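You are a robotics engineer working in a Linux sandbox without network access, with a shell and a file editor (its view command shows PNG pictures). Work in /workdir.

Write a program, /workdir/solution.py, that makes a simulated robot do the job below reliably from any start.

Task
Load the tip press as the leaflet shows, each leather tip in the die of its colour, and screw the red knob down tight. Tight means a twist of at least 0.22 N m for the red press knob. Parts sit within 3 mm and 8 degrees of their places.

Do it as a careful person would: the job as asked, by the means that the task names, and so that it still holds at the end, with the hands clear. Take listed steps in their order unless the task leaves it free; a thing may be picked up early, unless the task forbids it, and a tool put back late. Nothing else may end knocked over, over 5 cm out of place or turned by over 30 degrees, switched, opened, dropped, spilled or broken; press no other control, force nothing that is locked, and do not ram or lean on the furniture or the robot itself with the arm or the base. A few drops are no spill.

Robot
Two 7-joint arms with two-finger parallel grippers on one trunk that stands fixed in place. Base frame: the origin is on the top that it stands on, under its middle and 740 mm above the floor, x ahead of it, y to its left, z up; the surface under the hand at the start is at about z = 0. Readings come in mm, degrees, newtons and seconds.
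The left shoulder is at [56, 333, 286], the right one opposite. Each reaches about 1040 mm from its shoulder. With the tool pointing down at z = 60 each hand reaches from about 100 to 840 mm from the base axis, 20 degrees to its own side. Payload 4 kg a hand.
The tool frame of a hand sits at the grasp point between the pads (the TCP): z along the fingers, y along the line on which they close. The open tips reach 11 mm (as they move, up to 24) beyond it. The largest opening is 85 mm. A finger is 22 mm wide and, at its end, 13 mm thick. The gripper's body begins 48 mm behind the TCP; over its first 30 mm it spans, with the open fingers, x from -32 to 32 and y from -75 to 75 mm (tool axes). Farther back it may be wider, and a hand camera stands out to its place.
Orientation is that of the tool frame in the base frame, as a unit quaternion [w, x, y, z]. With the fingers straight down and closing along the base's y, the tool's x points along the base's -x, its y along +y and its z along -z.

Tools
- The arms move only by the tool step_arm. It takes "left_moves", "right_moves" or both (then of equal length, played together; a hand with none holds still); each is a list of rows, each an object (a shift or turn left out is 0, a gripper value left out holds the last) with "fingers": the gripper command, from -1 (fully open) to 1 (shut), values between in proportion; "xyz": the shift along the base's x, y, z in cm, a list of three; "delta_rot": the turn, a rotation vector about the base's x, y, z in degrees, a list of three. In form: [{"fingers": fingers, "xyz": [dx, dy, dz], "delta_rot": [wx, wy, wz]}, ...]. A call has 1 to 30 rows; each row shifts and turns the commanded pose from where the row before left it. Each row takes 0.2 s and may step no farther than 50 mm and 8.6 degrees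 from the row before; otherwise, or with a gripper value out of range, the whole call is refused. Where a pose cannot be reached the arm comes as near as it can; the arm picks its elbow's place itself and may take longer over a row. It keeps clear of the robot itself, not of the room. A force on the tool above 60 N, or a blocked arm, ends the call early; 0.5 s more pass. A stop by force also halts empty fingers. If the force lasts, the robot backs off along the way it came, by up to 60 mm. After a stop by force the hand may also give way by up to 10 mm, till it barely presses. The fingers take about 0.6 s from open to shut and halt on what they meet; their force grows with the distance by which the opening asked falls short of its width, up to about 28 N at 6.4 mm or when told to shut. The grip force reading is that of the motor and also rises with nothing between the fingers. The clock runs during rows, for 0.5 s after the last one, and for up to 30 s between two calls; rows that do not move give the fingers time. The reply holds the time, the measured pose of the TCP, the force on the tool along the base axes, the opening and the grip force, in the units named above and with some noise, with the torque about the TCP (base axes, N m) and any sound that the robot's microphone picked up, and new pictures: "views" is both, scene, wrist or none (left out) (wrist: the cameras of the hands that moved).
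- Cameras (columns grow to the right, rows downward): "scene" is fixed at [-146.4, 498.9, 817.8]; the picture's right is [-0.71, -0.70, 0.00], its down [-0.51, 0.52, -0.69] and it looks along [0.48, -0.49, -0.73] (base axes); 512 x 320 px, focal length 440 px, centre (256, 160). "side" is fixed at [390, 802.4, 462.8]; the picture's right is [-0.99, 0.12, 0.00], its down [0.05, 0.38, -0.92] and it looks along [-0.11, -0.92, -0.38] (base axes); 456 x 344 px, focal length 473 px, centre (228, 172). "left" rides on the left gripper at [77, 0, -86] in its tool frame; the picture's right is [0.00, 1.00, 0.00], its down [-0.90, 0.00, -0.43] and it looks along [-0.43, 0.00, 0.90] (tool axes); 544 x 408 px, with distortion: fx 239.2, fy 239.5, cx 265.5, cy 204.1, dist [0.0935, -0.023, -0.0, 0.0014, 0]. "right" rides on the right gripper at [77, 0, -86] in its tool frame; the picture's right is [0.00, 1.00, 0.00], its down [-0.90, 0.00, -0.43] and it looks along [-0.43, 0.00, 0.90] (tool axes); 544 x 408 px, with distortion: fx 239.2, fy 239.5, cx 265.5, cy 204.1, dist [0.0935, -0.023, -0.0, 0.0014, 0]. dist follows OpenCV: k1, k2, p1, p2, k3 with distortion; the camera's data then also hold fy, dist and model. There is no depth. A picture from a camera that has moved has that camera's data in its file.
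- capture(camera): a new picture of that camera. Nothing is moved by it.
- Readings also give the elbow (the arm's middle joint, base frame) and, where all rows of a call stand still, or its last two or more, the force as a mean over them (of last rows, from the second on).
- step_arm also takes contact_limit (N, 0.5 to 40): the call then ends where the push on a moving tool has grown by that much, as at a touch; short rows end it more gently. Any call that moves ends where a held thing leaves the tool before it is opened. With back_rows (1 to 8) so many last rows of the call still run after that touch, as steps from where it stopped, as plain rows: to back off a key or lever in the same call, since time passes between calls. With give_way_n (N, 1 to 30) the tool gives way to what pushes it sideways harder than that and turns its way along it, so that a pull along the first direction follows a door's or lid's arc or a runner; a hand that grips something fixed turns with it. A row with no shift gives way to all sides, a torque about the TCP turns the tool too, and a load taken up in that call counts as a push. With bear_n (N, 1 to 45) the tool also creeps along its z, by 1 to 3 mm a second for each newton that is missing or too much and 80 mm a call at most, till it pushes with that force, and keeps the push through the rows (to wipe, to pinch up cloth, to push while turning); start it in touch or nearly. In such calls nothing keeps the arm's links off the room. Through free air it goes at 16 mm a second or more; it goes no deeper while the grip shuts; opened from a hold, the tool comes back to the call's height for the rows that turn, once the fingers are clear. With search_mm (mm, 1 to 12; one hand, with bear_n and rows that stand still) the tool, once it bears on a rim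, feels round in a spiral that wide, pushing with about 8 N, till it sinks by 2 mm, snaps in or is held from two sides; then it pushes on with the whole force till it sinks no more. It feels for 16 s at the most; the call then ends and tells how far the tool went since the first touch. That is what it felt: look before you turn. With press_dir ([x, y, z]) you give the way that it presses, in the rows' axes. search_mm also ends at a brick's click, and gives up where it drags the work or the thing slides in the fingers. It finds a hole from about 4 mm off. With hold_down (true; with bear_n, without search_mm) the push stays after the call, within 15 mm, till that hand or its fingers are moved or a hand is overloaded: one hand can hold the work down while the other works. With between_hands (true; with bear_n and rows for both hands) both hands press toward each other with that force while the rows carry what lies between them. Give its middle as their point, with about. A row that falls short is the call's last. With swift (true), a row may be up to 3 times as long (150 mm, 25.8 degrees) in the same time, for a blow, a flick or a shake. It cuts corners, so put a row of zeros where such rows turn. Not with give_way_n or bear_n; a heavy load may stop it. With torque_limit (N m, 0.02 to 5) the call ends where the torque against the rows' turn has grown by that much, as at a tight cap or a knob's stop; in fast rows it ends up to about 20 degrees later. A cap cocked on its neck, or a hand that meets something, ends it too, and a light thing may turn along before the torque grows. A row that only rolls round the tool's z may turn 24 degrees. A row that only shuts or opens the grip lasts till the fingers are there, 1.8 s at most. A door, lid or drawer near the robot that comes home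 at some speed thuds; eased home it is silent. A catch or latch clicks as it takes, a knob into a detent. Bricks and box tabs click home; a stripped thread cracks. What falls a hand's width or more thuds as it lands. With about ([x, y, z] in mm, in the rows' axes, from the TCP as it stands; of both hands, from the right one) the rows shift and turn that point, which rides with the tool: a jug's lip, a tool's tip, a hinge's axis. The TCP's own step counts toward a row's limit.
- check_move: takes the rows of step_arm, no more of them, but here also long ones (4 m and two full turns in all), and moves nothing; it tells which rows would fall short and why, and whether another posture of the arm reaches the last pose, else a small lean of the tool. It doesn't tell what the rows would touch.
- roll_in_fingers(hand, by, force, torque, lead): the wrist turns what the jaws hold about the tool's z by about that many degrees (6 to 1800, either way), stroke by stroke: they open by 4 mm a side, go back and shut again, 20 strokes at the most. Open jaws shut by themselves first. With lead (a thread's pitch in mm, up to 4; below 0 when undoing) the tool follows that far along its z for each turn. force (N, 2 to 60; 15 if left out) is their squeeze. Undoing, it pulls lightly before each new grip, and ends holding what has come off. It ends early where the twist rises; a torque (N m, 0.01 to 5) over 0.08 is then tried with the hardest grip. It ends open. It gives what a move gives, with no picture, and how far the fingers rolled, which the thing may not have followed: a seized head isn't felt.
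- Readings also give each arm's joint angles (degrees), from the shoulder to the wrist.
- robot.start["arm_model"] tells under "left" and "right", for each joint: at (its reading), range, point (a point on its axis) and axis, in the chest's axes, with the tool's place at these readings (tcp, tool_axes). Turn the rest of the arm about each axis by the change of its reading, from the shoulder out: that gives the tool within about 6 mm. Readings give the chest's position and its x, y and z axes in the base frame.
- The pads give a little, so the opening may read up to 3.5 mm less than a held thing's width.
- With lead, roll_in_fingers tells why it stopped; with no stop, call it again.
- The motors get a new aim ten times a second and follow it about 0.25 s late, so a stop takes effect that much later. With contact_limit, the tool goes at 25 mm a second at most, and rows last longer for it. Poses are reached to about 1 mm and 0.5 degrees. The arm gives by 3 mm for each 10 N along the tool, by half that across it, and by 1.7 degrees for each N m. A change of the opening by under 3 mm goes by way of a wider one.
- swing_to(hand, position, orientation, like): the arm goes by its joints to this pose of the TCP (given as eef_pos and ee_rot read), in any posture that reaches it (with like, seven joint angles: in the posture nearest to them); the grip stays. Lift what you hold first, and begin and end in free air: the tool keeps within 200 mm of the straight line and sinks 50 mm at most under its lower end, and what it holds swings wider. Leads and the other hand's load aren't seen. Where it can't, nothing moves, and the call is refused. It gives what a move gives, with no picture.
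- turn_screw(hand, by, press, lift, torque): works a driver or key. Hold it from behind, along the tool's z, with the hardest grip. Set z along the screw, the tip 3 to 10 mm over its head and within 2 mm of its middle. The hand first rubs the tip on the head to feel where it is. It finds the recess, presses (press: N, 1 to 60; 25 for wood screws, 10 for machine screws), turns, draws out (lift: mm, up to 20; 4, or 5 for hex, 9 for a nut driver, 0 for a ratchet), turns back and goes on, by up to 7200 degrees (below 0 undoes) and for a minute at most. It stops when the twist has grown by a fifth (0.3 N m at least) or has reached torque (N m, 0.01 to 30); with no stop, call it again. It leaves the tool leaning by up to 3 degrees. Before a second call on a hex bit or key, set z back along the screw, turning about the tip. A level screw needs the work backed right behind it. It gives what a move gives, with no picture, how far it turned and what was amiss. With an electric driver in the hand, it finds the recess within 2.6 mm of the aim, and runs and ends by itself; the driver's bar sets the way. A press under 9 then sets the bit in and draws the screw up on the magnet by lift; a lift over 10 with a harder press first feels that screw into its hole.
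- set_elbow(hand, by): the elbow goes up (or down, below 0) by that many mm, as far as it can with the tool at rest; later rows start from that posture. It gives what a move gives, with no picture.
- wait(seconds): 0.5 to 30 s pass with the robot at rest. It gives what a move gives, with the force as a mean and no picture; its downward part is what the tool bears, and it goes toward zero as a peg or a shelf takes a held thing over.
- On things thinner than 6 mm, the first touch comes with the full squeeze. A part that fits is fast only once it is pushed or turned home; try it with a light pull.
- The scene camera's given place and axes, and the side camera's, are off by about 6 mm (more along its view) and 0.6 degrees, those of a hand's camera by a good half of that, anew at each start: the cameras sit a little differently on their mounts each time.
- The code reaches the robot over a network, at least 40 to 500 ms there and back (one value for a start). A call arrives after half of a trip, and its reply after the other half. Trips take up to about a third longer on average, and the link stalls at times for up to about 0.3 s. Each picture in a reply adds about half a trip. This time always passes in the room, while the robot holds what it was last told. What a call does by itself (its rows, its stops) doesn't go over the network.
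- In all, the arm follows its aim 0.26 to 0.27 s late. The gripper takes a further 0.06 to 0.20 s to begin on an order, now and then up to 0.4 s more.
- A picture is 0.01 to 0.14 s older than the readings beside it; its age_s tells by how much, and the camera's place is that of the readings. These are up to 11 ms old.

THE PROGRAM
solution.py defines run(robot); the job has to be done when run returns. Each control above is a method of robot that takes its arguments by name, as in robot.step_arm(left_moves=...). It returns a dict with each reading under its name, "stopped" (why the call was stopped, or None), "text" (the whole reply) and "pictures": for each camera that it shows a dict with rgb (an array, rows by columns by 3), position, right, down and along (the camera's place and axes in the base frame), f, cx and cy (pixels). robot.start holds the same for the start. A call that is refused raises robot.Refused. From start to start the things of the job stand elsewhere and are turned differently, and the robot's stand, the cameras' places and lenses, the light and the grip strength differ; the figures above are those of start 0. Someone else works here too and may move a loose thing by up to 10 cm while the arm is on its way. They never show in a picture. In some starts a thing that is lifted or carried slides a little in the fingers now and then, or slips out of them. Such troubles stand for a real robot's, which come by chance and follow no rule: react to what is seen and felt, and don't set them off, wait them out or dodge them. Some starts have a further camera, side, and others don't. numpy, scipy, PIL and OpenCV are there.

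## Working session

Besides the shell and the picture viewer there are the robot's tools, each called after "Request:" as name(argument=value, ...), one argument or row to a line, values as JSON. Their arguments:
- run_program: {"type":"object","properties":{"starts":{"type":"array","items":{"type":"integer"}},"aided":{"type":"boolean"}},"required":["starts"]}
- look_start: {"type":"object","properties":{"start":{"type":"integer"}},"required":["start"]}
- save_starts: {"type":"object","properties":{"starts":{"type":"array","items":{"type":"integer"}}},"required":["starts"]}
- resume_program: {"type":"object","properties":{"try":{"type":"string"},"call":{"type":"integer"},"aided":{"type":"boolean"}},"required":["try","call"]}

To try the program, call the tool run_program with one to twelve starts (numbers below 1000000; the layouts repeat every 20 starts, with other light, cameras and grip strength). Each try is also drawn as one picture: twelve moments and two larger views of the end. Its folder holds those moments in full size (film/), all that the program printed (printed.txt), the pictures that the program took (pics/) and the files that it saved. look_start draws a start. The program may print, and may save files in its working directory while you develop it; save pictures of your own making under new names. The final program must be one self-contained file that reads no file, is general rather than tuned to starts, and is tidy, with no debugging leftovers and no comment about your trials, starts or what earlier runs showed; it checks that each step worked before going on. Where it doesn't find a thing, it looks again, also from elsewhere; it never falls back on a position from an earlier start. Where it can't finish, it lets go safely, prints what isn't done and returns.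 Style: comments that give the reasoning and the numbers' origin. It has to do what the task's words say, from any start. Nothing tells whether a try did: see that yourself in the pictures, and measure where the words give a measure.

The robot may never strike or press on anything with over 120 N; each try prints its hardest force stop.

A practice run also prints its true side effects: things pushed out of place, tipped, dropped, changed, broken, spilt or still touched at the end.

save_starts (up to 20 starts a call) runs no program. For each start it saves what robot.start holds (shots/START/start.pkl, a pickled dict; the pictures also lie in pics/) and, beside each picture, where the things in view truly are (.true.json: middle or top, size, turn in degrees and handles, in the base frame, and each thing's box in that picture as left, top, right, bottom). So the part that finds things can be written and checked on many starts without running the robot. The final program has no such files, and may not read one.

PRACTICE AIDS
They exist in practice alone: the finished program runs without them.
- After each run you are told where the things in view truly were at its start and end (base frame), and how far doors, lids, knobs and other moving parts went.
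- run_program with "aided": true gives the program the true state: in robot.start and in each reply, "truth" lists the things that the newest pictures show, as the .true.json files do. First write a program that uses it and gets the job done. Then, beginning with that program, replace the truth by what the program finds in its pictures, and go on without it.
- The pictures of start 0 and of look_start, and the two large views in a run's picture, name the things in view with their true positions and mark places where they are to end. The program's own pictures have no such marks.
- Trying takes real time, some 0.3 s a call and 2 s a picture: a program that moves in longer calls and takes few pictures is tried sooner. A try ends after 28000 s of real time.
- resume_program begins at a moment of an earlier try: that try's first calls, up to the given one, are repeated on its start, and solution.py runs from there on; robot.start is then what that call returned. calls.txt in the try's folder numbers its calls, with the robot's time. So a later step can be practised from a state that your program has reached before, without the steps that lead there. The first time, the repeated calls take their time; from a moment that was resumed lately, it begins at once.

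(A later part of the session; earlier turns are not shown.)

```bash
cd /workdir && cat src/60_job.py
```

```text
# ---------------------------------------------------------------------------------------------
# The job
# ---------------------------------------------------------------------------------------------

# Tool places (for the left hand; mirrored for the right) and leans that overlook the table from
# above the stud's height and short of the leaflet.
SURVEY = [((357, 250, 230), 0), ((357, 50, 230), 0), ((263, 60, 210), 25), ((263, 230, 210), 25)]
ATTEMPTS = 24  # for each step; setting a part aside to grip it anew and checking a seat count too
MISSES = 3  # after so many vain tries at one place, the part is looked for elsewhere
AWKWARD = 7.0  # what it is worth, in the planner's costs, not to have to set a part aside first
TOUCH = 3.0  # N: well over the force reading's noise, and under the 7 N that slide the base
HOVER = 14.0  # the last look is taken from this high over a mouth
FUNNEL = 3.0  # the mouths are chamfered by this much: a part sinks 1 mm less for each mm it is off
RIM_FELT = 1.6  # a die's rim is felt about this much higher than the pictures put it
PUSHES = 10  # to find a mouth's middle
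TORQUE = 0.3  # N m: the 0.22 asked for, with a margin for the reading's noise
PITCH = 1.25  # of an M8 thread
FINGER_ENDS = Thing(TIP, finger_reach(0) * UP, tool_axes(0.0))  # a gauge that ends level with the shut fingers


class Job:
    def __init__(self, robot):
        readings = dict(robot.start)
        self.arms = [Arm(robot, side, readings) for side in ("left", "right")]
        self.scene = Scene()
        self.planner = GraspPlanner(self.scene)
        self.seats = []
        self.unchecked = []  # seats that may have gained or lost their part since they were last looked at
        self.dropped_over = []  # places where a part has left the fingers
        self.missed = []  # places where a part was seen but could not be taken, once for each time
        self.base_known = self.tight = False

    # ---- getting about

    def unfold(self):
        """Bring both hands to rest, the outer one first, and their elbows up."""
        arms = sorted(self.arms, key=lambda arm: -arm.sign * arm.place[1])
        for arm in arms:
            arm.line(arm.place + [-40, 0, max(0, 340 - arm.place[2])], arm.axes, 30)
        for arm in arms:
            arm.line(*arm.rest_pose, 40)
            arm.swing(*arm.rest_pose)

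    def rest(self, arm):
        place, axes = arm.rest_pose
        if length(arm.place - place) > 20:
            self.planner.travel(arm, place, axes)
        if abs(arm.read("joint angles")[2]) > 15:
            arm.swing(place, axes)

    def travel(self, arm, place, axes):
        """Move one hand, with the other out of the way."""
        for other in self.arms:
            if other is not arm:
                self.rest(other)
        self.planner.travel(arm, place, axes)

    # ---- looking

    def look_at(self, target, distance, arms=None, **options):
        arm, place, axes = self.planner.viewpoint(arms or self.arms, target, distance, **options)
        self.travel(arm, place, axes)
        return arm, self.look_round(arm)

    @staticmethod
    def look_round(arm):
        """A picture of the room, with as little of the hand in the way as can be."""
        if arm.opening < 80 and not arm.held:
            arm.grip(85)
        view = arm.look()
        if arm.held:
            view.blank(arm.holding().world(1.2 * arm.held.shape.bounds))
        return view

    def look_twice(self, target, but=None):
        """Two views from different sides; the first is from high enough to allow for surprises."""
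        arm, first = self.look_at(target, 220, but=but)
        return [first, self.look_at(target, 175, [arm], leans=(-15, 0, 15), earlier=[first], but=but)[1]]

    def overview(self):
        views = []
        for arm, (place, lean) in itertools.product(self.arms, SURVEY):
            self.travel(arm, np.multiply(place, [1.0, arm.sign, 1.0]), tool_axes(arm.sign * 5.0, lean))
            views.append(self.look_round(arm))
        for arm in self.arms:
            arm.mount.balance([view for view in views if view.mount is arm.mount])
        return views

    def circle_base(self, arm):
        """Views of the base from all round; turning about two axes shows how the camera is mounted."""
        views = []
        for lean, distance in ((0, 250), (-20, 230), (20, 250), (-20, 260), (0, 210)):
            target = self.scene.base.world(DIE_TOP * UP)
            views.append(self.look_at(target, distance, [arm], leans=(lean, lean / 2),
                                      earlier=views, but=self.scene.base)[1])
        return views

    def survey(self):
        """Find everything, and measure the base and the cameras' mounts together."""
        scene = self.scene
        views = self.overview()
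        scene.base = None
        scene.find_fixtures(views)
        if not (scene.base and scene.leaflet):
            raise Setback("the base and the leaflet were not both seen")
        close = [view for arm in self.arms[::-1] for view in self.circle_base(arm)]
        things = [thing for thing in (scene.base, scene.board) if thing]
        fit(things, views + close, [LOOSE, FLAT][:len(things)], (10, 8, 6, 4, 3, 2, 1.5, 1.5),
            [scene.stand, scene.leaflet, *scene.fitted()], calibrate=True)
        if scene.base.support < SUPPORTED:
            raise Setback("the base could not be measured")
        fit([scene.leaflet], views + close, [FLAT], others=things)
        self.seats = self.seats or scene.seats(close)
        scene.find_parts(views + close)
        self.base_known = True

    def follow_base(self, views, others=()):
        """Take up how far the base has slid, if it is still about where it was."""
        base = self.scene.base.copy()
        fit([base], views, [FLAT], (5, 3, 2, 1.5), [*self.scene.things(self.scene.base), *others])
        if base.support < 0.35:
            self.base_known = False
            raise Setback("the base is not where it was")
        self.scene.base.place, self.scene.base.axes = base.place, base.axes

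    def examine(self, place, name):
        """Look closely at a place; gives the part of that name that lies there, if one does."""
        views = self.look_twice(place)
        # Wide enough to show where a part went that was moved by 100 mm.
        self.scene.find_parts(views, (place[:2], (135, 135)))
        there = [part for part in self.scene.loose if length((part.middle - place)[:2]) < 30]
        self.scene.loose = [part for part in self.scene.loose
                            if part not in there or part.support > SUPPORTED or part.name != name]
        return next((part for part in there if part.name == name and part.support > SUPPORTED), None)

    def searches(self, name):
        """Ever wider searches for a part that is not where it was thought to be; yields after each."""
        while self.dropped_over:
            self.examine(self.dropped_over.pop(), None)
        yield
        self.scene.find_parts(self.overview())
        yield
        seat = next(seat for seat in self.seats if seat.name == name and seat not in self.scene.filled)
        if seat.shape is TIP and any(self.clear_mouth(die, name) for die in self.seats[:len(DIES)]):
            yield
        elif self.seated(seat):
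            self.scene.filled.append(seat)
            raise Setback(f"the {name} has fallen into its seat")
        places = table_grid(150.0, (340, 75), (300, 525)).reshape(-1, 3)
        for place in sorted(places, key=lambda place: length(place - self.scene.base.place)):
            if min(self.scene.leaflet.distance(place), self.scene.stand.distance(place)) > 10:
                self.examine(place, None)
                yield

    def misses(self, part):
        return sum(length(part.middle - place) < 8 for place in self.missed)

    def locate(self, name):
        """A loose part of this name, seen from close by just now."""
        for _ in self.searches(name):
            for _ in range(5):
                named = [part for part in self.scene.loose if part.name == name and self.misses(part) < MISSES]
                if not named:
                    break
                part = self.examine(max(named, key=lambda part: part.support).middle, name)
                if part:
                    return part
        self.missed.clear()
        raise Setback(f"no {name} can be found that a hand could take", ATTEMPTS // 3)

    def stray(self):
        """A loose part on the press, where it is in the way, if a close look bears one out."""
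        for part in list(self.scene.loose):
            at = self.scene.base.local(part.middle)
            if length(at[:2]) < 60 and at[2] > BASE_TOP and self.misses(part) < MISSES:
                part = self.examine(part.middle, part.name)
                # That has to be beyond doubt, since the dies, the stud and their shadows can feign a part.
                if part and part.support > SUPPORTED + 0.1:
                    return part
                if part:
                    self.scene.loose.remove(part)
        return None

    def measure_held(self, arm, view):
        """Fit the held part to the picture: first as it was gripped, then as if it had slid."""
        if not arm.has_part():
            raise Setback(f"the {arm.held.name} has left the fingers")
        spin = 10 if arm.held.shape is KNOB else 0.3
        firm, slid = arm.holding(), arm.holding()
        fit([firm], [view], [[3, 2, 0.1, 0.3, 0.5, spin]], (4, 3, 2, 1.5), frame=arm.axes)
        fit([slid], [view], [[6, 1, 0.1, 0.3, 0.5, spin]], (12, 9, 6, 4, 3, 2, 1.5), frame=arm.axes)
        part = slid if slid.support > firm.support + 0.15 else firm
        if part.support > 0.3:
            arm.held.place, arm.held.axes = (part.place - arm.place) @ arm.axes, arm.axes.T @ part.axes
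        return part

    # ---- handling

    @staticmethod
    def move(arm, place, axes, step=15.0, **options):
        stopped = arm.line(place, axes, step, **options)
        if stopped:
            raise Setback(f"the {arm.side} hand was stopped: {stopped}")

    def reach_round(self, arm, place, axes, way_in):
        """Bring the open fingers round a part; the last 30 mm, the parts' height, by feel.

        Each stretch starts from the measured pose, which takes out what the joints' friction left."""
        self.move(arm, place + 30 * way_in, axes)
        for height, step in ((7, 4), (3, 2)):
            self.move(arm, place + height * way_in, axes, step, contact_limit=TOUCH + 1)
        arm.settle(place, axes, within=0.7, contact_limit=TOUCH + 1)

    def reach_seat(self, arm, seat, gauge, yaw, height, opening):
        """Bring the open fingers to where they would hold the gauge that high over a seat's mouth."""
        base = self.scene.base
        arm.grip(opening)
        self.travel(arm, *seat_pose(base, seat, gauge, yaw, (height + APPROACH) * UP))
        self.follow_base([arm.look()])
        self.reach_round(arm, *seat_pose(base, seat, gauge, yaw, height * UP), base.axis)

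    def clear_mouth(self, seat, name):
        """Set aside the tip that may have fallen on this die; gives whether there was one.

        It would stick on edge, half above the rim, which is too little to fit edges to. So the fingers
        shut 1 mm over the rim, in two directions: from most they turn it and catch it by its faces."""
        base = self.scene.base
        height, opening = RIM_FELT + 1, 24.0
        places, axes = seat_pose(base, seat, FINGER_ENDS, YAWS, height * UP)
        costs = np.array([self.planner.costs(arm, places, axes, opening, 1.0, APPROACH * base.axis)
                          for arm in self.arms])
        pairs = np.add.outer(costs.min(0), costs.min(0)) + 12 * np.cos(np.radians(np.subtract.outer(YAWS, YAWS))) ** 2
        for i in np.unravel_index(np.argmin(pairs), pairs.shape) if np.isfinite(pairs.min()) else ():
            arm = self.arms[np.argmin(costs[:, i])]
            self.reach_seat(arm, seat, FINGER_ENDS, YAWS[i], height, opening)
            arm.grip(0)
            if arm.opening > TIP.height - 3.5:
                arm.held, arm.held_width = Thing.around(TIP, FINGER_ENDS.place + UP, turn(90 * X), name), arm.opening
            else:
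                arm.grip(opening)
            self.move(arm, arm.place + APPROACH * base.axis, arm.axes, 5)
            if arm.held:
                self.set_aside(arm, 0)
                return True
        return False

    def reach_part(self, part, grasp):
        """Bring the fingers to a loose part, with a last look from just above it."""
        arm = grasp.arm
        place, axes = grasp.pose(part)
        arm.grip(grasp.opening)
        self.travel(arm, place + APPROACH * UP, axes)
        fit([part], [arm.look()], [FLAT], (5, 3, 2, 1.5), self.scene.things(part))
        if part.seen > 30 and part.support < 0.35:
            raise Setback(f"the {part.name} is no longer where it was")
        self.reach_round(arm, *grasp.pose(part), UP)

    def pick(self, part, grasp):
        self.reach_part(part, grasp)
        arm, (place, axes) = grasp.arm, grasp.pose(part)
        arm.grip(0)
        arm.held_width = grasp.width
        if not arm.has_part():
            width = arm.opening
            arm.grip(grasp.opening)
            self.missed.append(part.middle)
            raise Setback(f"the fingers shut to {width:.1f} mm, not on a {part.name}")
        self.scene.loose.remove(part)
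        # Shutting centres the part along y; along x and z it stays where it lay.
        arm.held = grasp.held
        arm.held.place += (place - arm.place) @ axes * [1, 0, 1]
        self.move(arm, place + APPROACH * UP, axes, 10)

    def let_go(self, arm, way_out):
        part = arm.holding()
        arm.grip(arm.opening + SPARE / 2 + 1)
        arm.held = None
        self.scene.loose.insert(0, part)
        place = arm.place + way_out
        # The robot stops once if it notices only now that the part is gone.
        if arm.line(place, arm.axes, 10):
            self.move(arm, place, arm.axes, 10)

    def set_aside(self, arm, lean):
        """Put the held part down on free ground."""
        self.measure_held(arm, arm.look())
        place, axes = self.planner.free_pose(self.arms, arm, lean)
        self.travel(arm, place + APPROACH * UP, axes)
        arm.line(place + 8 * UP, axes, 4, contact_limit=TOUCH)
        arm.line(place - 1.5 * UP, axes, 1, contact_limit=TOUCH)
        if not arm.has_part():
            raise Setback(f"the {arm.held.name} has left the fingers")
        self.let_go(arm, APPROACH * UP)

    def insert(self, arm, seat):
        """Take the held part into its seat's mouth, and let it go there."""
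        base = self.scene.base
        costs = self.planner.seat_costs(arm, seat, arm.held, arm.held_width)
        if not np.isfinite(costs.min()):
            raise Setback(f"the {seat.name} cannot be seated as it is held")

        def pose(offset):
            return seat_pose(base, seat, arm.held, YAWS[np.argmin(costs)], offset)

        def feel(start, reach):
            """Let the part down till it touches, and bear on it till it sinks no more; gives where it is then."""
            arm.settle(*pose(start), within=0.4, contact_limit=TOUCH)
            # Empty fingers must not go down: they would press a tip that has just fallen into the die on edge.
            touched = arm.has_part() and arm.line(*pose(start - reach * UP), 1, contact_limit=TOUCH)
            for _ in range(8 if touched and arm.has_part() else 0):
                before = arm.place
                arm.rows([{"xyz": [0, 0, 0]}] * 6, bear_n=TOUCH + 1, press_dir=(-base.axis).tolist())
                if not 1 < (before - arm.place) @ base.axis < 40 or not arm.has_part():
                    break
            if not arm.has_part():
                raise Setback(f"the {seat.name} has left the fingers")
            if not touched:
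                # The base is gone, or a part that should lie underneath is missing.
                self.doubt(self.scene.filled)
                self.move(arm, *pose(APPROACH * UP), 10)
                raise Setback(f"the {seat.name} met nothing where it should rest")
            return base.local(arm.holding().place) - seat.mouth

        # Part and mouth are measured in the same picture, so the camera's errors cancel.
        self.travel(arm, *pose(APPROACH * UP))
        beside = 8 * unit(seat.mouth * [1, 1, 0] + 1e-3 * X)
        for offset in (HOVER * UP, HOVER * UP + beside):
            view = arm.look()
            self.follow_base([view], [self.measure_held(arm, view)])
            self.move(arm, *pose(offset), 4, contact_limit=TOUCH + 1)
        # Pictures give heights to 2 mm only, too coarse to tell a part in the mouth from one on the
        # rim, which would wedge when let go. So the rim's height is felt first.
        rim = feel(beside + 9 * UP, 15)[2]
        spots = table_grid(0.25, (0, 0), (6, 6)).reshape(-1, 3)
        misfit = 2 * np.log1p(length(spots) ** 2)  # of each spot, as the mouth's true middle
        for _ in range(PUSHES):
            self.move(arm, arm.place + 3 * base.axis, arm.axes)
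            at = feel(spots[np.argmin(misfit)] + (rim + 2) * UP, seat.depth + 6)
            depth = rim - at[2]
            if depth > min(seat.depth - 2, FUNNEL + 1):
                self.scene.filled.append(seat)
                self.doubt([seat])
                return self.let_go(arm, (depth + APPROACH) * base.axis)
            # The depth tells how far off the middle is, and the funnel's side pushes toward it.
            off, push = spots - at * [1, 1, 0], arm.read("mean force") @ base.axes
            misfit += (np.minimum((np.maximum(FUNNEL - length(off), 0) - depth) ** 2 / 0.2, 6)
                       - (depth > 0.5) * unit(off) @ push)
            self.move(arm, arm.place + depth * base.axis, arm.axes)
        raise Setback(f"the {seat.name} does not go in")

    def tip_in_die(self, seat):
        """Look straight into a die: an empty one shows its steel floor."""
        base = self.scene.base
        views = [self.look_at(base.world(seat.mouth), 190, leans=(27, 15), but=base)[1]]
        self.follow_base(views)
        around = heading(np.arange(0, 360, 15.0))
        floor = colours_of(base.world(seat.place + np.vstack([2 * around, 4 * around])), views, [base])
        rim = colours_of(base.world(seat.mouth + 10 * around), views, [base])
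        if not len(floor) or not len(rim):
            raise Setback(f"the die for the {seat.name} cannot be seen into")
        # In ln G, leather is 0.2 to 0.6 darker than its die's rim, and steel 0.4 to 0.8 brighter.
        return f"{colour_name(floor)} tip" == seat.name and np.median(floor[:, 0]) < np.median(rim[:, 0]) + 0.2

    def seated(self, seat):
        """Look whether the seat has its part."""
        scene = self.scene
        meant = seat.part(scene.base)
        scene.loose = [part for part in scene.loose if length((part.middle - meant.middle)[:2]) > 8]
        if seat.shape is TIP:
            return self.tip_in_die(seat)
        views = self.look_twice(meant.middle + meant.shape.height / 2 * UP, but=scene.base)
        self.follow_base(views, [meant])
        meant = seat.part(scene.base)
        # The part may have stuck anywhere between the mouth and the seat.
        rises = np.arange(0, seat.mouth[2] - seat.place[2] + 1, 4)
        guesses = [Thing(seat.shape, meant.place + rise * meant.axis, meant.axes @ turn(spin * UP), seat.name)
                   for rise in rises for spin in ((0, 15, 30) if seat.shape is KNOB else (0,))]
        part = best_fit(guesses, views, LOOSE, scene.things())
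        off = meant.local(part.place)
        highest = seat.mouth[2] - seat.place[2] - seat.depth + 4
        if part.support < SUPPORTED:
            return False
        # The die or the stud sets its place exactly; the limits only allow for the fit's errors.
        in_place = length(off[:2]) < 6 and -4 < off[2] < highest and angle_between(part.axis, meant.axis) < 14
        # An empty die's rings bear out up to 0.53 of a plunger's edges, a plunger in it 0.67 or more.
        if in_place and (seat.shape is not PLUNGER or part.support > 0.6):
            return True
        scene.loose.insert(0, part)
        return False

    def doubt(self, seats):
        """Have the seats looked at again, but for those whose part lies under another."""
        for seat in seats:
            top = self.scene.base.world(seat.place + (seat.shape.height + 2) * UP)
            if seat not in self.unchecked and all(part.distance(top) > 0 for part in self.scene.fitted()):
                self.unchecked.append(seat)

    def check(self, seat):
        filled = self.scene.filled
        expected = seat in filled
        if expected:
            filled.remove(seat)
        seated = self.seated(seat)
        self.unchecked.remove(seat)
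        if seated:
            filled.append(seat)
        elif expected:
            raise Setback(f"the {seat.name} is not in its seat")

    def rake(self, part):
        """Draw a part into the open, by the friction of the shut fingers on its top."""
        self.missed.append(part.middle)
        for way in self.planner.ways_out(part):
            grasp = self.planner.rake(self.arms, part, way)
            if grasp:
                break
        else:
            raise Setback(f"no hand can get at the {part.name} at {np.round(part.middle)}")
        self.reach_part(part, grasp)
        self.scene.loose.remove(part)
        self.dropped_over.append(part.middle + way / 2)
        arm = grasp.arm
        arm.rows([{"xyz": [0, 0, 0]}] * 8 + [{"xyz": (way / 10 / 20).tolist()}] * 20,
                 bear_n=TOUCH, press_dir=[0, 0, -1])
        self.move(arm, arm.place + APPROACH * UP, arm.axes, 10)
        if self.scene.base.distance(part.middle) < 15:  # the base may have slid along
            self.follow_base([arm.look()])

    def free(self, part):
        """For a part that is hemmed in: set aside a neighbour or, by a snug grasp, the part; else rake it."""
        neighbours = [other for other in self.scene.loose if other is not part and other.distance(part.middle) < 45]
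        for other, snug in itertools.product([*neighbours, part], (False, True)):
            aside = not self.misses(other) and self.planner.grasp(self.arms, other, snug=snug)
            if aside:
                self.pick(other, aside)
                return self.set_aside(aside.arm, aside.lean)
        self.rake(part)

    def fill(self, seat):
        """One attempt at a seat: take its part there, or set aside one that lies badly or in the way."""
        part = self.stray() or self.locate(seat.name)
        upright = tilt_cost(part.shape, angle_between(part.axis, UP)) < 3.5
        grasp = part.name == seat.name and upright and self.planner.grasp(self.arms, part, seat)
        if not grasp or grasp.cost > AWKWARD:
            aside = self.planner.grasp(self.arms, part)
            if aside and (not grasp or aside.cost + AWKWARD < grasp.cost):
                self.pick(part, aside)
                return self.set_aside(aside.arm, aside.lean)
        if not grasp:
            return self.free(part)
        self.pick(part, grasp)
        self.insert(grasp.arm, seat)

    def measure_knob(self, views):
        """The knob on the stud, and how far it is above its seat."""
        seat, base = self.seats[-1], self.scene.base
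        meant = seat.part(base)
        guesses = [Thing(KNOB, meant.place + rise * meant.axis, meant.axes @ turn(spin * UP), "knob")
                   for rise in (0, 4, 8) for spin in (0, 15, 30)]
        knob = best_fit(guesses, views, LOOSE, [thing for thing in self.scene.things() if thing.shape is not KNOB])
        if knob.support < SUPPORTED:
            self.scene.filled.remove(seat)
            raise Setback("the knob is not on the stud")
        return knob, meant.local(knob.place)[2]

    def tighten(self):
        """One attempt at screwing the knob down; gives whether it is tight."""
        base, seat = self.scene.base, self.seats[-1]
        views = self.look_twice(base.world(seat.place + KNOB.height * UP), but=base)
        self.follow_base(views)
        rise = self.measure_knob(views)[1]
        pinch = PINCHES[KNOB][0]
        gauge = Thing(KNOB, (finger_reach(pinch.width) + 8) * UP, tool_axes(0.0))
        height = seat.place[2] + rise - seat.mouth[2]
        # A stroke turns the hand by up to 150 degrees, so it needs room all round.
        options = []
        for arm in self.arms:
            places, axes = seat_pose(base, seat, gauge, YAWS, height * UP)
            costs = np.minimum(self.planner.costs(arm, places, axes, 60, 2.0, APPROACH * base.axis), 99)
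            middling = np.abs(arm.kinematics.solve(places, axes)[0][:, 6]) / 60
            options += [(cost, arm, yaw) for cost, yaw in zip(costs + middling + np.percentile(costs, 75), YAWS)]
        cost, arm, yaw = min(options, key=lambda option: option[0])
        if cost > 99:
            raise Setback("no hand has room to turn the knob")
        self.reach_seat(arm, seat, gauge, yaw, height, pinch.width + 20)
        # 8 mm of thread take six turns; twelve allow for slip.
        for _ in range(6):
            stopped = arm.call("roll_in_fingers", hand=arm.side, by=720, force=15, torque=TORQUE, lead=PITCH)
            if stopped:
                break
        self.move(arm, arm.place + APPROACH * base.axis, arm.axes, 10)
        views = self.look_twice(base.world(seat.place + KNOB.height * UP), but=base)
        self.follow_base(views)
        rise = self.measure_knob(views)[1]
        if "torque asked for" not in (stopped or "") or rise > 2:
            raise Setback(f"the knob stands {rise:.1f} mm above the plate; turning ended with: {stopped}")
        return True

    # ---- the whole job

    def recover(self):
        """After a setback: back off, find the base if it is lost, and empty the hands."""
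        for arm in self.arms:
            if arm.place[2] < 170:
                arm.line(arm.place + 30 * UP, arm.axes, 10, contact_limit=15)
            if arm.held:
                arm.grip(0)
            if arm.held and not arm.has_part():
                under = arm.holding().middle * [1, 1, 0]
                self.dropped_over.append(under + (self.scene.ground(under)[0] + 5) * UP)
                if self.scene.base.distance(under) < 60:  # it may have knocked others out, or fallen into a seat
                    self.doubt([seat for seat in self.seats if seat.shape is not TIP
                                and (seat in self.scene.filled or seat.name == arm.held.name)])
                arm.held = None
        if not self.base_known:
            self.survey()
        for arm in self.arms:
            if arm.held:
                self.set_aside(arm, min(range(-45, 46, 15),
                                        key=lambda lean: -(tool_axes(0.0, lean) @ arm.held.axis)[2]))

    def work(self):
        """Do the next open step till all are done, or till one has used up its attempts."""
        self.unfold()
        attempts, upset = {}, False
        while not self.tight:
            seat = next((seat for seat in self.seats if seat not in self.scene.filled), None)
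            attempts[seat] = attempts.get(seat, 0) + 1
            if attempts[seat] > ATTEMPTS:
                return
            try:
                if upset:
                    self.recover()
                    upset = False
                if not self.base_known:
                    self.survey()
                elif self.unchecked:
                    self.check(self.unchecked[0])
                elif seat:
                    self.fill(seat)
                elif self.seats and len(self.scene.filled) == len(self.seats):
                    self.tight = self.tighten()
            except Setback as setback:
                print(f"Setback: {setback}.")
                attempts[seat] += setback.attempts - 1
                # Whatever the cause, the next attempt should not come to the very same poses.
                self.planner.failed += [(arm, arm.place, arm.axes) for arm in self.arms]
                upset = True

    def finish(self):
        """Put down what is held, take the hands clear and say how things stand."""
        try:
            if not self.tight and self.seats:
                self.base_known = True
                self.recover()
            for arm in self.arms:
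                self.rest(arm)
        except Setback as setback:
            print(f"The hands could not be cleared: {setback}.")
        missing = [seat.name for seat in self.seats if seat not in self.scene.filled] if self.seats else ["all parts"]
        print("Done: the press is loaded and its knob is tight." if self.tight else
              f"Not done: {', '.join(missing) or 'nothing'} still to be put in, and the knob is not tight.")
```

```bash
cd /workdir && cat src/70_run.py; cat dev/sab_tail.py dev/rake_tail.py
```

```text
def run(robot):
    job = Job(robot)
    try:
        job.work()
    except Setback as setback:
        print(f"Setback: {setback}.")
    job.finish()

# ---- dev sabotage: drop parts on the press to practise the recovery
import random
PLAN = SAB
_ins2 = Job.insert
_done = set()
def ins2(J, arm, seat):
    k = J.seats.index(seat); rng = random.Random(int(J.scene.base.place[0] * 1000) + k)
    if k in PLAN and k not in _done:
        _done.add(k); mode = PLAN[k]; base = J.scene.base
        to = J.seats[rng.randrange(3)] if mode == 'rim' else seat
        off = {'rim': lambda: rng.uniform(3.5, 6.5) * heading(rng.uniform(0, 360)) + 6 * UP,
               'gap': lambda: -seat.mouth * [1, 1, 0] + rng.uniform(13, 24) * heading(30 + 120 * rng.randrange(3) + rng.uniform(-8, 8)) + (6 if seat.shape is TIP else 45) * UP,
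               'plate': lambda: rng.uniform(8, 30) * heading(rng.uniform(0, 360)) + 12 * UP,
               'top': lambda: -seat.mouth * [1, 1, 0] + rng.uniform(15, 45) * heading(rng.uniform(0, 360)) + (100 - seat.mouth[2]) * UP}[mode]()
        costs = J.planner.seat_costs(arm, to, arm.held, arm.held_width)
        if mode == 'gap': costs = np.minimum(J.planner.costs(arm, *seat_pose(base, to, arm.held, YAWS, off), arm.held_width + 9, -3.0, APPROACH * base.axis), 50) + np.minimum(costs, 50) / 100
        yaw = YAWS[np.argmin(costs)]
        J.travel(arm, *seat_pose(base, to, arm.held, yaw, off + 40 * UP))
        v = arm.look(); J.follow_base([v], [J.measure_held(arm, v)])
        arm.line(*seat_pose(base, to, arm.held, yaw, off), 4, contact_limit=3)
        say('SABOTAGE', seat.name, mode, 'over', to.name, base.local(arm.holding().place))
        arm.grip(arm.opening + 9); arm.line(arm.place + 30 * UP, arm.axes)
        raise Setback('sabotage')
    return _ins2(J, arm, seat)
Job.insert = ins2
_wrap(Job, 'clear_mouth', lambda r, J, s, n: say('clear_mouth', s.name, r))
_wrap(Job, 'rake', lambda r, J, p: say('raked', p.name, J.scene.base.local(p.middle)))
_fill = Job.fill
def fill2(J, seat):
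    if J.seats.index(seat) > max(PLAN): raise SystemExit
    return _fill(J, seat)
Job.fill = fill2
_run2 = run
def run(robot):
    try: _run2(robot)
    except SystemExit: print('recovered from all')

# ---- dev: try the rake on parts where they lie
_fill3 = Job.fill
_tested = []
_prake = GraspPlanner.rake
def fill3(J, seat):
    if not _tested:
        _tested.append(1); S = J.scene
        lying = [p for p in S.loose if 45 < angle_between(p.axis, UP) < 135]
        todo = [(p.middle, p.name, 0) for p in lying] + [(p.middle, p.name, l) for p, l in zip([p for p in S.loose if p.shape is TIP and p not in lying], (0, 45, 25))]
        todo += [(p.middle, p.name, 0) for p in S.loose if p.shape is PLUNGER and p not in lying][:1]
        for place, name, lean in todo:
            try:
                part = J.examine(place, name)
                if not part: continue
                costs = J.planner.costs
                J.planner.costs = lambda arm, pl, ax, op, *a: costs(arm, pl, ax, op, *a) + (op == 0) * (np.abs(angle_between(ax[:, :, 2], -UP) - lean) > 5) * 50
                ways = J.planner.ways_out(part); before = part.middle; tilt = angle_between(part.axis, UP)
                try: J.rake(part)
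                finally: del J.planner.costs
                way = 2 * (J.dropped_over[-1] - part.middle); J.examine(J.dropped_over.pop(), None)
                near = min([p for p in S.loose if p.name == name], key=lambda p: length(p.middle - before - way / 2))
                say('RAKE', name, 'at', before, 'tilt', round(tilt), 'lean', lean, 'way', way, 'moved', near.middle - before, 'tilt', round(angle_between(near.axis, UP)))
            except Setback as e: say('RAKE setback', name, e); J.recover()
    return _fill3(J, seat)
Job.fill = fill3
```

```bash
cd /workdir && cat src/55_grasp.py; diff dev/src_034/60_job.py src/60_job.py; diff dev/src_034/50_plan.py src/50_plan.py
```

```text
# ---------------------------------------------------------------------------------------------
# Planning: how to grip a part and where to let it go
# ---------------------------------------------------------------------------------------------

APPROACH = 45.0  # the hand stops this far short of a part or a mouth to look
SPARE = 14.0  # the fingers open this much wider than the part on the way in, and half of it to let go
FLOOR = 3.0  # they stay this far off the ground
YAWS = np.arange(0.0, 360, 15)
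# Where on the pad the middle of a grip may lie: across it (the pad is 22 mm wide) and back from its end.
ACROSS, BACK = (a.ravel() for a in np.meshgrid(np.arange(-10.0, 11), np.arange(-2.5, 10)))
# The best spot may be blocked by a neighbour, so each of these zones of the pad gets its chance.
ZONES = [across & back for across in (ACROSS < -6, abs(ACROSS) <= 6, ACROSS > 6) for back in (BACK < 1, BACK > 1)]


class Pinch:
    """A way to grip a shape: by the wall between two heights, or else by its two ends.

    To go to its seat, the fingers have to stay `clear` above the part's underside."""

    def __init__(self, width, low, high, clear=None, ends=False):
        self.width, self.middle, self.clear = width, (low + high) / 2 * UP, clear
        if ends:
            self.touch = 4 * heading(np.arange(0, 360, 40.0))
            self.turns = np.concatenate([turn(np.outer(YAWS, UP)) @ turn(side * X) for side in (90, -90)])
        else:
            self.touch = np.outer(np.linspace(low, high, 17), UP) - self.middle
            self.turns = tool_axes(*(a.ravel() for a in np.meshgrid(YAWS, YAWS)))

    def fingers_over(self, shape, turns, down):
        """How far the finger tips stay above the part's lowest point, for each turn of the tool (in
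        the part's frame) and each spot on the pad; down is given in the tool frame."""
        down = np.broadcast_to(down, (len(turns), 3))
        lowest = ((shape.points - self.middle) @ turns @ down[..., None]).max(1)
        corner = np.abs(down[:, :2]) @ [11, (self.width + SPARE) / 2 + 13]
        return lowest - (corner[:, None] - ACROSS * down[:, :1] + BACK * down[:, 2:])

    def looseness(self, turns):
        """A cost for how little of the part lies between the pads, for each turn and spot."""
        touch = (self.touch @ turns)[:, None]
        share = np.mean((np.abs(touch[..., 0] + ACROSS[:, None]) <= 11) & (touch[..., 2] <= BACK[:, None]), -1)
        return np.where(share > 0.4, 3 * (1 - share) + (ACROSS / 7) ** 2 + np.abs(BACK - 7) / 30, np.inf)


# A tip's 8 mm are shared out: the pads ride off it with under 3 mm, and over 2 mm must go into the die.
PINCHES = {TIP: [Pinch(14, 0, 8, clear=3.4), Pinch(8, 0, 8, ends=True)],
           PLUNGER: [Pinch(19, 17.5, 28, clear=12), Pinch(14, 0, 9), Pinch(28, 0, 28, ends=True)],
           PLATE: [Pinch(25.6, 6.7, 20, clear=9.5), Pinch(78, 0, 6.7)],
           KNOB: [Pinch(38, 9, 21, clear=7)]}


class Grasp:
    """An arm, the part as it is to lie in the tool frame, its width between the fingers, their
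    opening on the way in, and the lean for setting it aside."""

    def __init__(self, arm, held, width, opening, lean):
        self.arm, self.held, self.width, self.opening, self.lean = arm, held, width, opening, lean
        self.cost = np.inf

    def pose(self, part):
        axes = part.axes @ self.held.axes.T
        return part.place - axes @ self.held.place, axes


def seat_pose(base, seat, held, yaw, offset):
    """The tool pose (or poses, for many yaws) that holds the part upright on the base, with its
    underside that far from the seat's mouth (in the base's frame)."""
    closing = unit(Y - held.axis[1] * held.axis)
    axes = base.axes @ turn(np.multiply.outer(yaw, UP)) @ np.array([np.cross(closing, held.axis), closing, held.axis])
    return base.world(seat.mouth + offset) - axes @ held.place, axes


def tilt_cost(shape, tilt):
    """How bad it is to let a part go at this tilt: it rights itself while its middle is well over its
    foot, lies down gently near 90 degrees, stays overturned near 180, and topples in between."""
    tilt = np.minimum(tilt, 180 - tilt) if shape is TIP else tilt  # both faces of a tip are alike
    steady = min(48, 0.8 * np.degrees(np.arctan2(shape.pieces[0].outer, shape.middle[2])))
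    return np.interp(tilt, [0, steady, steady + 10, 70, 80, 100, 110, 170, 180], [0, 3.5, 12, 12, 9, 9, 12, 16, 14])


class GraspPlanner(Planner):
    def seat_costs(self, arm, seat, held, width):
        """How awkward it is to seat the held part, for each of the YAWS."""
        base = self.scene.base
        places, axes = seat_pose(base, seat, held, YAWS, (FLOOR - seat.depth) * UP)
        cost = self.costs(arm, places, axes, min(85, width + SPARE / 2), 2.0, (APPROACH + seat.depth) * base.axis)
        if seat.mouth[:2].any():  # the stud should not hide the die from the camera
            stud = Thing(Shape(9, Tube(12, DIE_TOP + 10, STUD_TOP)), base.place, base.axes)
            mouth = base.world(seat.mouth)
            cost += [2 * stud.hides(mouth[None], eye)[0] for eye in places + axes @ CAMERA_PLACE]
        return cost

    def grips(self, part, pinch, to_seat):
        """The grips of one kind with the tool at most 55 degrees off the vertical, each with the
        best spots on the pad and lean for letting go, as (cost, held part, lean)."""
        turns = pinch.turns[(part.axes @ pinch.turns)[:, 2, 2] < -np.cos(np.radians(55))]
        upright = turns[:, 2]  # the part's axis in the tool frame
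        cost = pinch.looseness(turns)
        cost[pinch.fingers_over(part.shape, turns, -(part.axes @ turns)[:, 2]) < FLOOR] = np.inf
        if part.shape is KNOB:  # by two flats rather than by two corners
            cost += np.sin(4 * np.arctan2(turns[:, :1, 1], turns[:, 1:2, 1])) ** 2
        leans = np.arange(-45.0, 46, 15)
        if to_seat:
            cost[pinch.fingers_over(part.shape, turns, -upright) < pinch.clear] = np.inf
            costs = (cost + angle_between(upright, -UP)[:, None] / 12)[:, None]
        else:
            costs = np.stack([cost + tilt_cost(part.shape, angle_between(upright, -down))[:, None] + abs(lean) / 60
                              + np.maximum(0, FLOOR - pinch.fingers_over(part.shape, turns, down)) / 3
                              for lean, down in zip(leans, -tool_axes(0 * leans, leans)[:, 2])], 1)
        grips = []
        for (turned, cost), zone in itertools.product(zip(turns, costs), ZONES):
            lean, spot = np.unravel_index(np.argmin(np.where(zone, cost, np.inf)), cost.shape)
            middle = np.array([ACROSS[spot], 0, finger_reach(pinch.width) - BACK[spot]])
            if zone[spot] and np.isfinite(cost[lean, spot]):
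                grips.append((cost[lean, spot], Thing(part.shape, middle - pinch.middle @ turned, turned.T, part.name),
                              leans[lean]))
        return grips

    def grasp(self, arms, part, seat=None, snug=False):
        """The best grasp that takes the part to the seat or, with none, sets it aside more upright.

        A snug one makes do with margins no larger than the errors, for a part that is hemmed in."""
        spare, gap = (6.0, 0.5) if snug else (SPARE, 2.0)
        best, least = None, np.inf
        for pinch in PINCHES[part.shape][:1 if seat else None]:
            grips = sorted(self.grips(part, pinch, seat), key=lambda grip: grip[0])
            opening = min(85, pinch.width + spare)
            seating = {}
            for first, arm in itertools.product(range(0, len(grips), 24), arms):
                # A pose near the ground adds 1 at the least, so later grips cannot do better.
                if grips[first][0] + 1 > least:
                    break
                costs, helds, leans = zip(*grips[first:first + 24])
                grasps = [Grasp(arm, held, pinch.width, opening, lean) for held, lean in zip(helds, leans)]
                places, axes = map(np.array, zip(*(grasp.pose(part) for grasp in grasps)))
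                # As they shut, the fingers reach farther, and must meet nothing but the part.
                costs = np.where(clearance(self.scene.things(part), places, axes, pinch.width) > 0, costs, np.inf)
                places += axes[:, :, 2] * (finger_reach(pinch.width) - finger_reach(opening))
                costs += self.costs(arm, places, axes, opening, gap, APPROACH * UP)
                for grasp, cost, eye in zip(grasps, costs, places + APPROACH * UP + axes @ CAMERA_PLACE):
                    if cost < least:  # the trunk's bracket should not hide the part from the last look
                        cost += 2 * self.scene.stand.hides(part.middle[None], eye, 6)[0]
                    if seat and cost < least:
                        key = (arm, *np.round([*grasp.held.axis, *grasp.held.place], 1))
                        if key not in seating:
                            seating[key] = self.seat_costs(arm, seat, grasp.held, pinch.width).min()
                        cost += seating[key] / 2
                    if cost < least:
                        best, least, grasp.cost = grasp, cost, cost
        return best

    def ways_out(self, part):
        """The shifts along the ground that take a hemmed-in part into the open, the best first."""
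        base, things = self.scene.base, self.scene.things(part)
        at = base.local(part.middle) * [1, 1, 0]
        if length(at) < 38 and not any(thing.shape is PLATE for thing in self.scene.fitted()):
            # The dies guide it outward, unless it sits on one; at 48 mm it is clear and still on the base.
            return [base.axes @ (48 * unit(at) - at)] if length(at - DIES).min() > 12 else []
        ways = np.vstack([far * heading(YAWS[::2]) for far in (25, 45)])
        swept = part.world(part.shape.points[::5]) + 3 * UP + np.multiply.outer([0.5, 1], ways)[:, :, None]
        ways = ways[np.min([thing.distance(swept).min((0, 2)) for thing in things], 0) > 0]
        room = np.min([thing.distance(part.middle + ways + 25 * UP) for thing in things
                       if thing is not self.scene.board], 0)
        return ways[np.argsort(-room)[:4]]

    def rake(self, arms, part, way):
        """The best way to hold the shut fingers just over a part's top so as to draw it that way."""
        points = part.world(part.shape.points)
        top = max(points[points[:, 2] > points[:, 2].max() - 1.5], key=way.dot) + (RIM_FELT + 1) * UP
        best, least = None, np.inf
        # Leaning fingers touch with one edge. Upright ones may stand farther out, where there is more
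        # room: 8 mm beyond the top, 3 mm of them are still on it.
        for arm, (lean, beyond) in itertools.product(arms, [(0, -4), (0, 0), (0, 4), (0, 8), (25, -4), (-25, -4),
                                                            (45, -4), (-45, -4)]):
            axes = tool_axes(YAWS, lean + 0 * YAWS)
            places = top + beyond * unit(way) - axes @ [-11 * np.sign(lean), 0, finger_reach(0)]
            costs = (sum(self.costs(arm, places + share * way, axes, 0, 1.0, APPROACH * UP) for share in (0, 1))
                     + beyond / 6 + abs(lean) / 10)
            i = np.argmin(costs)
            if costs[i] < least:
                held = Thing(part.shape, (part.place - places[i]) @ axes[i], axes[i].T @ part.axes)
                best, least = Grasp(arm, held, 0, 0, lean), costs[i]
        return best

    def free_pose(self, arms, arm, lean):
        """A pose that sets the held part on level ground, where either hand can take it again."""
        spots = table_grid(30.0, (285, 0), (165, 300)).reshape(-1, 3)
        around = spots[:, None] + 45 * heading(np.arange(0, 360, 30.0))
        height = self.scene.ground(around)[0]
        spots[:, 2] = height[:, 0]
        room = np.min([thing.distance(spots) - 40 * (thing.shape in (LEAFLET, STAND))
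                       for thing in self.scene.things(self.scene.board)], 0)
        from_shoulder = np.minimum(*(length(spots[:, :2] - [56, side * 333]) for side in (1, -1)))
        cost = (np.maximum(0, 80 - room) / 8 + 3 * (np.ptp(height, axis=1) > 0.5)
                + np.maximum(0, 290 - from_shoulder) / 20
                + length(spots - arm.place) / 300)
        best = np.argsort(cost)[:12]
        axes = np.tile(tool_axes(YAWS, lean + 0 * YAWS), (len(best), 1, 1))
        part, pads = arm.held.world(arm.held.shape.points), gripper_pieces(arm.opening)[0]
        lift = max(-(part @ axes[0, 2]).min(), FLOOR - (pads @ axes[0, 2]).min())
        places = np.repeat(spots[best], len(YAWS), 0) - (axes @ arm.held.middle) * [1, 1, 0] + lift * UP
        costs = np.repeat(cost[best], len(YAWS)) + self.costs(arm, places, axes,
                                                              min(85, arm.opening + SPARE), 2.0, APPROACH * UP)
        tops = axes @ arm.held.axis
        if 45 < angle_between(tops[0], UP) < 150:
            # It will lie on its side. To stand it up, a hand must then lean over its top end.
            yaws = np.degrees(np.arctan2(tops[:, 1], tops[:, 0]))
            over = np.repeat(spots[best], len(YAWS), 0) + 25 * heading(yaws) + 35 * UP
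            costs += np.min([self.costs(hand, over, tool_axes(yaws + flip, lean + 0 * yaws), 35, 2.0, APPROACH * UP)
                             for hand in arms for flip, lean in ((0, 45), (180, -45))], 0).clip(0, 9)
        if not np.isfinite(costs.min()):
            raise Setback(f"there is no room to set the {arm.held.name} down")
        return places[np.argmin(costs)], axes[np.argmin(costs)]


247c247,248
<     def pick(self, part, grasp):
---
>     def reach_part(self, part, grasp):
>         """Bring the fingers to a loose part, with a last look from just above it."""
255,256c256,260
<         place, axes = grasp.pose(part)
<         self.reach_round(arm, place, axes, UP)
---
>         self.reach_round(arm, *grasp.pose(part), UP)
> 
>     def pick(self, part, grasp):
>         self.reach_part(part, grasp)
>         arm, (place, axes) = grasp.arm, grasp.pose(part)
407,409c411
<         """Draw a part out from between the dies, by the friction of the shut fingers on its top."""
<         base = self.scene.base
<         self.scene.loose.remove(part)
---
>         """Draw a part into the open, by the friction of the shut fingers on its top."""
411,429c413,427
<         self.dropped_over.append(part.middle)
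<         points, at = base.local(part.world(part.shape.points)), base.local(part.middle) * [1, 1, 0]
<         way = 48 * unit(at) - at  # 48 mm from the stud it is clear of the dies and still on the base
<         top = max(points[points[:, 2] > points[:, 2].max() - 1], key=way.dot)
<         # The dies leave the fingers more room farther out; 8 mm beyond the top, 3 mm of them are still on it.
<         options = []
<         for arm, beyond in itertools.product(self.arms, (-4, 0, 4, 8)):
<             spot = Seat(part.name, part.shape, top + beyond * unit(way), top[2], 0)
<             costs = sum(self.planner.costs(arm, *seat_pose(base, spot, FINGER_ENDS, YAWS, share * way),
<                                            0, 1.0, APPROACH * base.axis) for share in (0, 1))
<             options.append((costs.min() + beyond / 6, arm, spot, YAWS[np.argmin(costs)]))
<         cost, arm, spot, yaw = min(options, key=lambda option: option[0])
<         if not np.isfinite(cost):
<             raise Setback(f"no finger can get at the {part.name} between the dies")
<         self.reach_seat(arm, spot, FINGER_ENDS, yaw, RIM_FELT + 1, 0)
<         rows = [{"xyz": [0, 0, 0]}] * 8 + [{"xyz": (base.axes @ way / 10 / 20).tolist()}] * 20
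<         arm.rows(rows, bear_n=TOUCH, press_dir=(-base.axis).tolist())
<         self.move(arm, arm.place + APPROACH * base.axis, arm.axes, 10)
<         self.follow_base([arm.look()])
---
>         for way in self.planner.ways_out(part):
>             grasp = self.planner.rake(self.arms, part, way)
>             if grasp:
>                 break
>         else:
>             raise Setback(f"no hand can get at the {part.name} at {np.round(part.middle)}")
>         self.reach_part(part, grasp)
>         self.scene.loose.remove(part)
>         self.dropped_over.append(part.middle + way / 2)
>         arm = grasp.arm
>         arm.rows([{"xyz": [0, 0, 0]}] * 8 + [{"xyz": (way / 10 / 20).tolist()}] * 20,
>                  bear_n=TOUCH, press_dir=[0, 0, -1])
>         self.move(arm, arm.place + APPROACH * UP, arm.axes, 10)
>         if self.scene.base.distance(part.middle) < 15:  # the base may have slid along
>             self.follow_base([arm.look()])
432c430
<         """For a part that is hemmed in: set aside a loose neighbour, or else the part itself by a snug grasp."""
---
>         """For a part that is hemmed in: set aside a neighbour or, by a snug grasp, the part; else rake it."""
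435c433
<             aside = self.planner.grasp(self.arms, other, snug=snug)
---
>             aside = not self.misses(other) and self.planner.grasp(self.arms, other, snug=snug)
439,440c437
<         self.missed.append(part.middle)
<         raise Setback(f"no hand can grip the {part.name} at {np.round(part.middle)}")
---
>         self.rake(part)
445,448d441
<         at = self.scene.base.local(part.middle)
<         between_dies = length(at[:2]) < 38 and at[2] < DIE_TOP + 5 and length((at - DIES)[:, :2]).min() > 12
<         if between_dies and self.misses(part):
<             return self.rake(part)
93,95c93,96
<         for places, turns in self.routes(arm, place, axes):
<             # 15 mm all the way, but for the stretch that leads out of or into a narrow place.
<             needed = np.minimum.reduce([np.full(len(places), 15.0),
---
>         ways = ((gap, *route) for gap in (15.0, 8.0) for route in self.routes(arm, place, axes))
>         for gap, places, turns in ways:
>             # That gap all the way, but for the stretch that leads out of or into a narrow place.
>             needed = np.minimum.reduce([np.full(len(places), gap),
```

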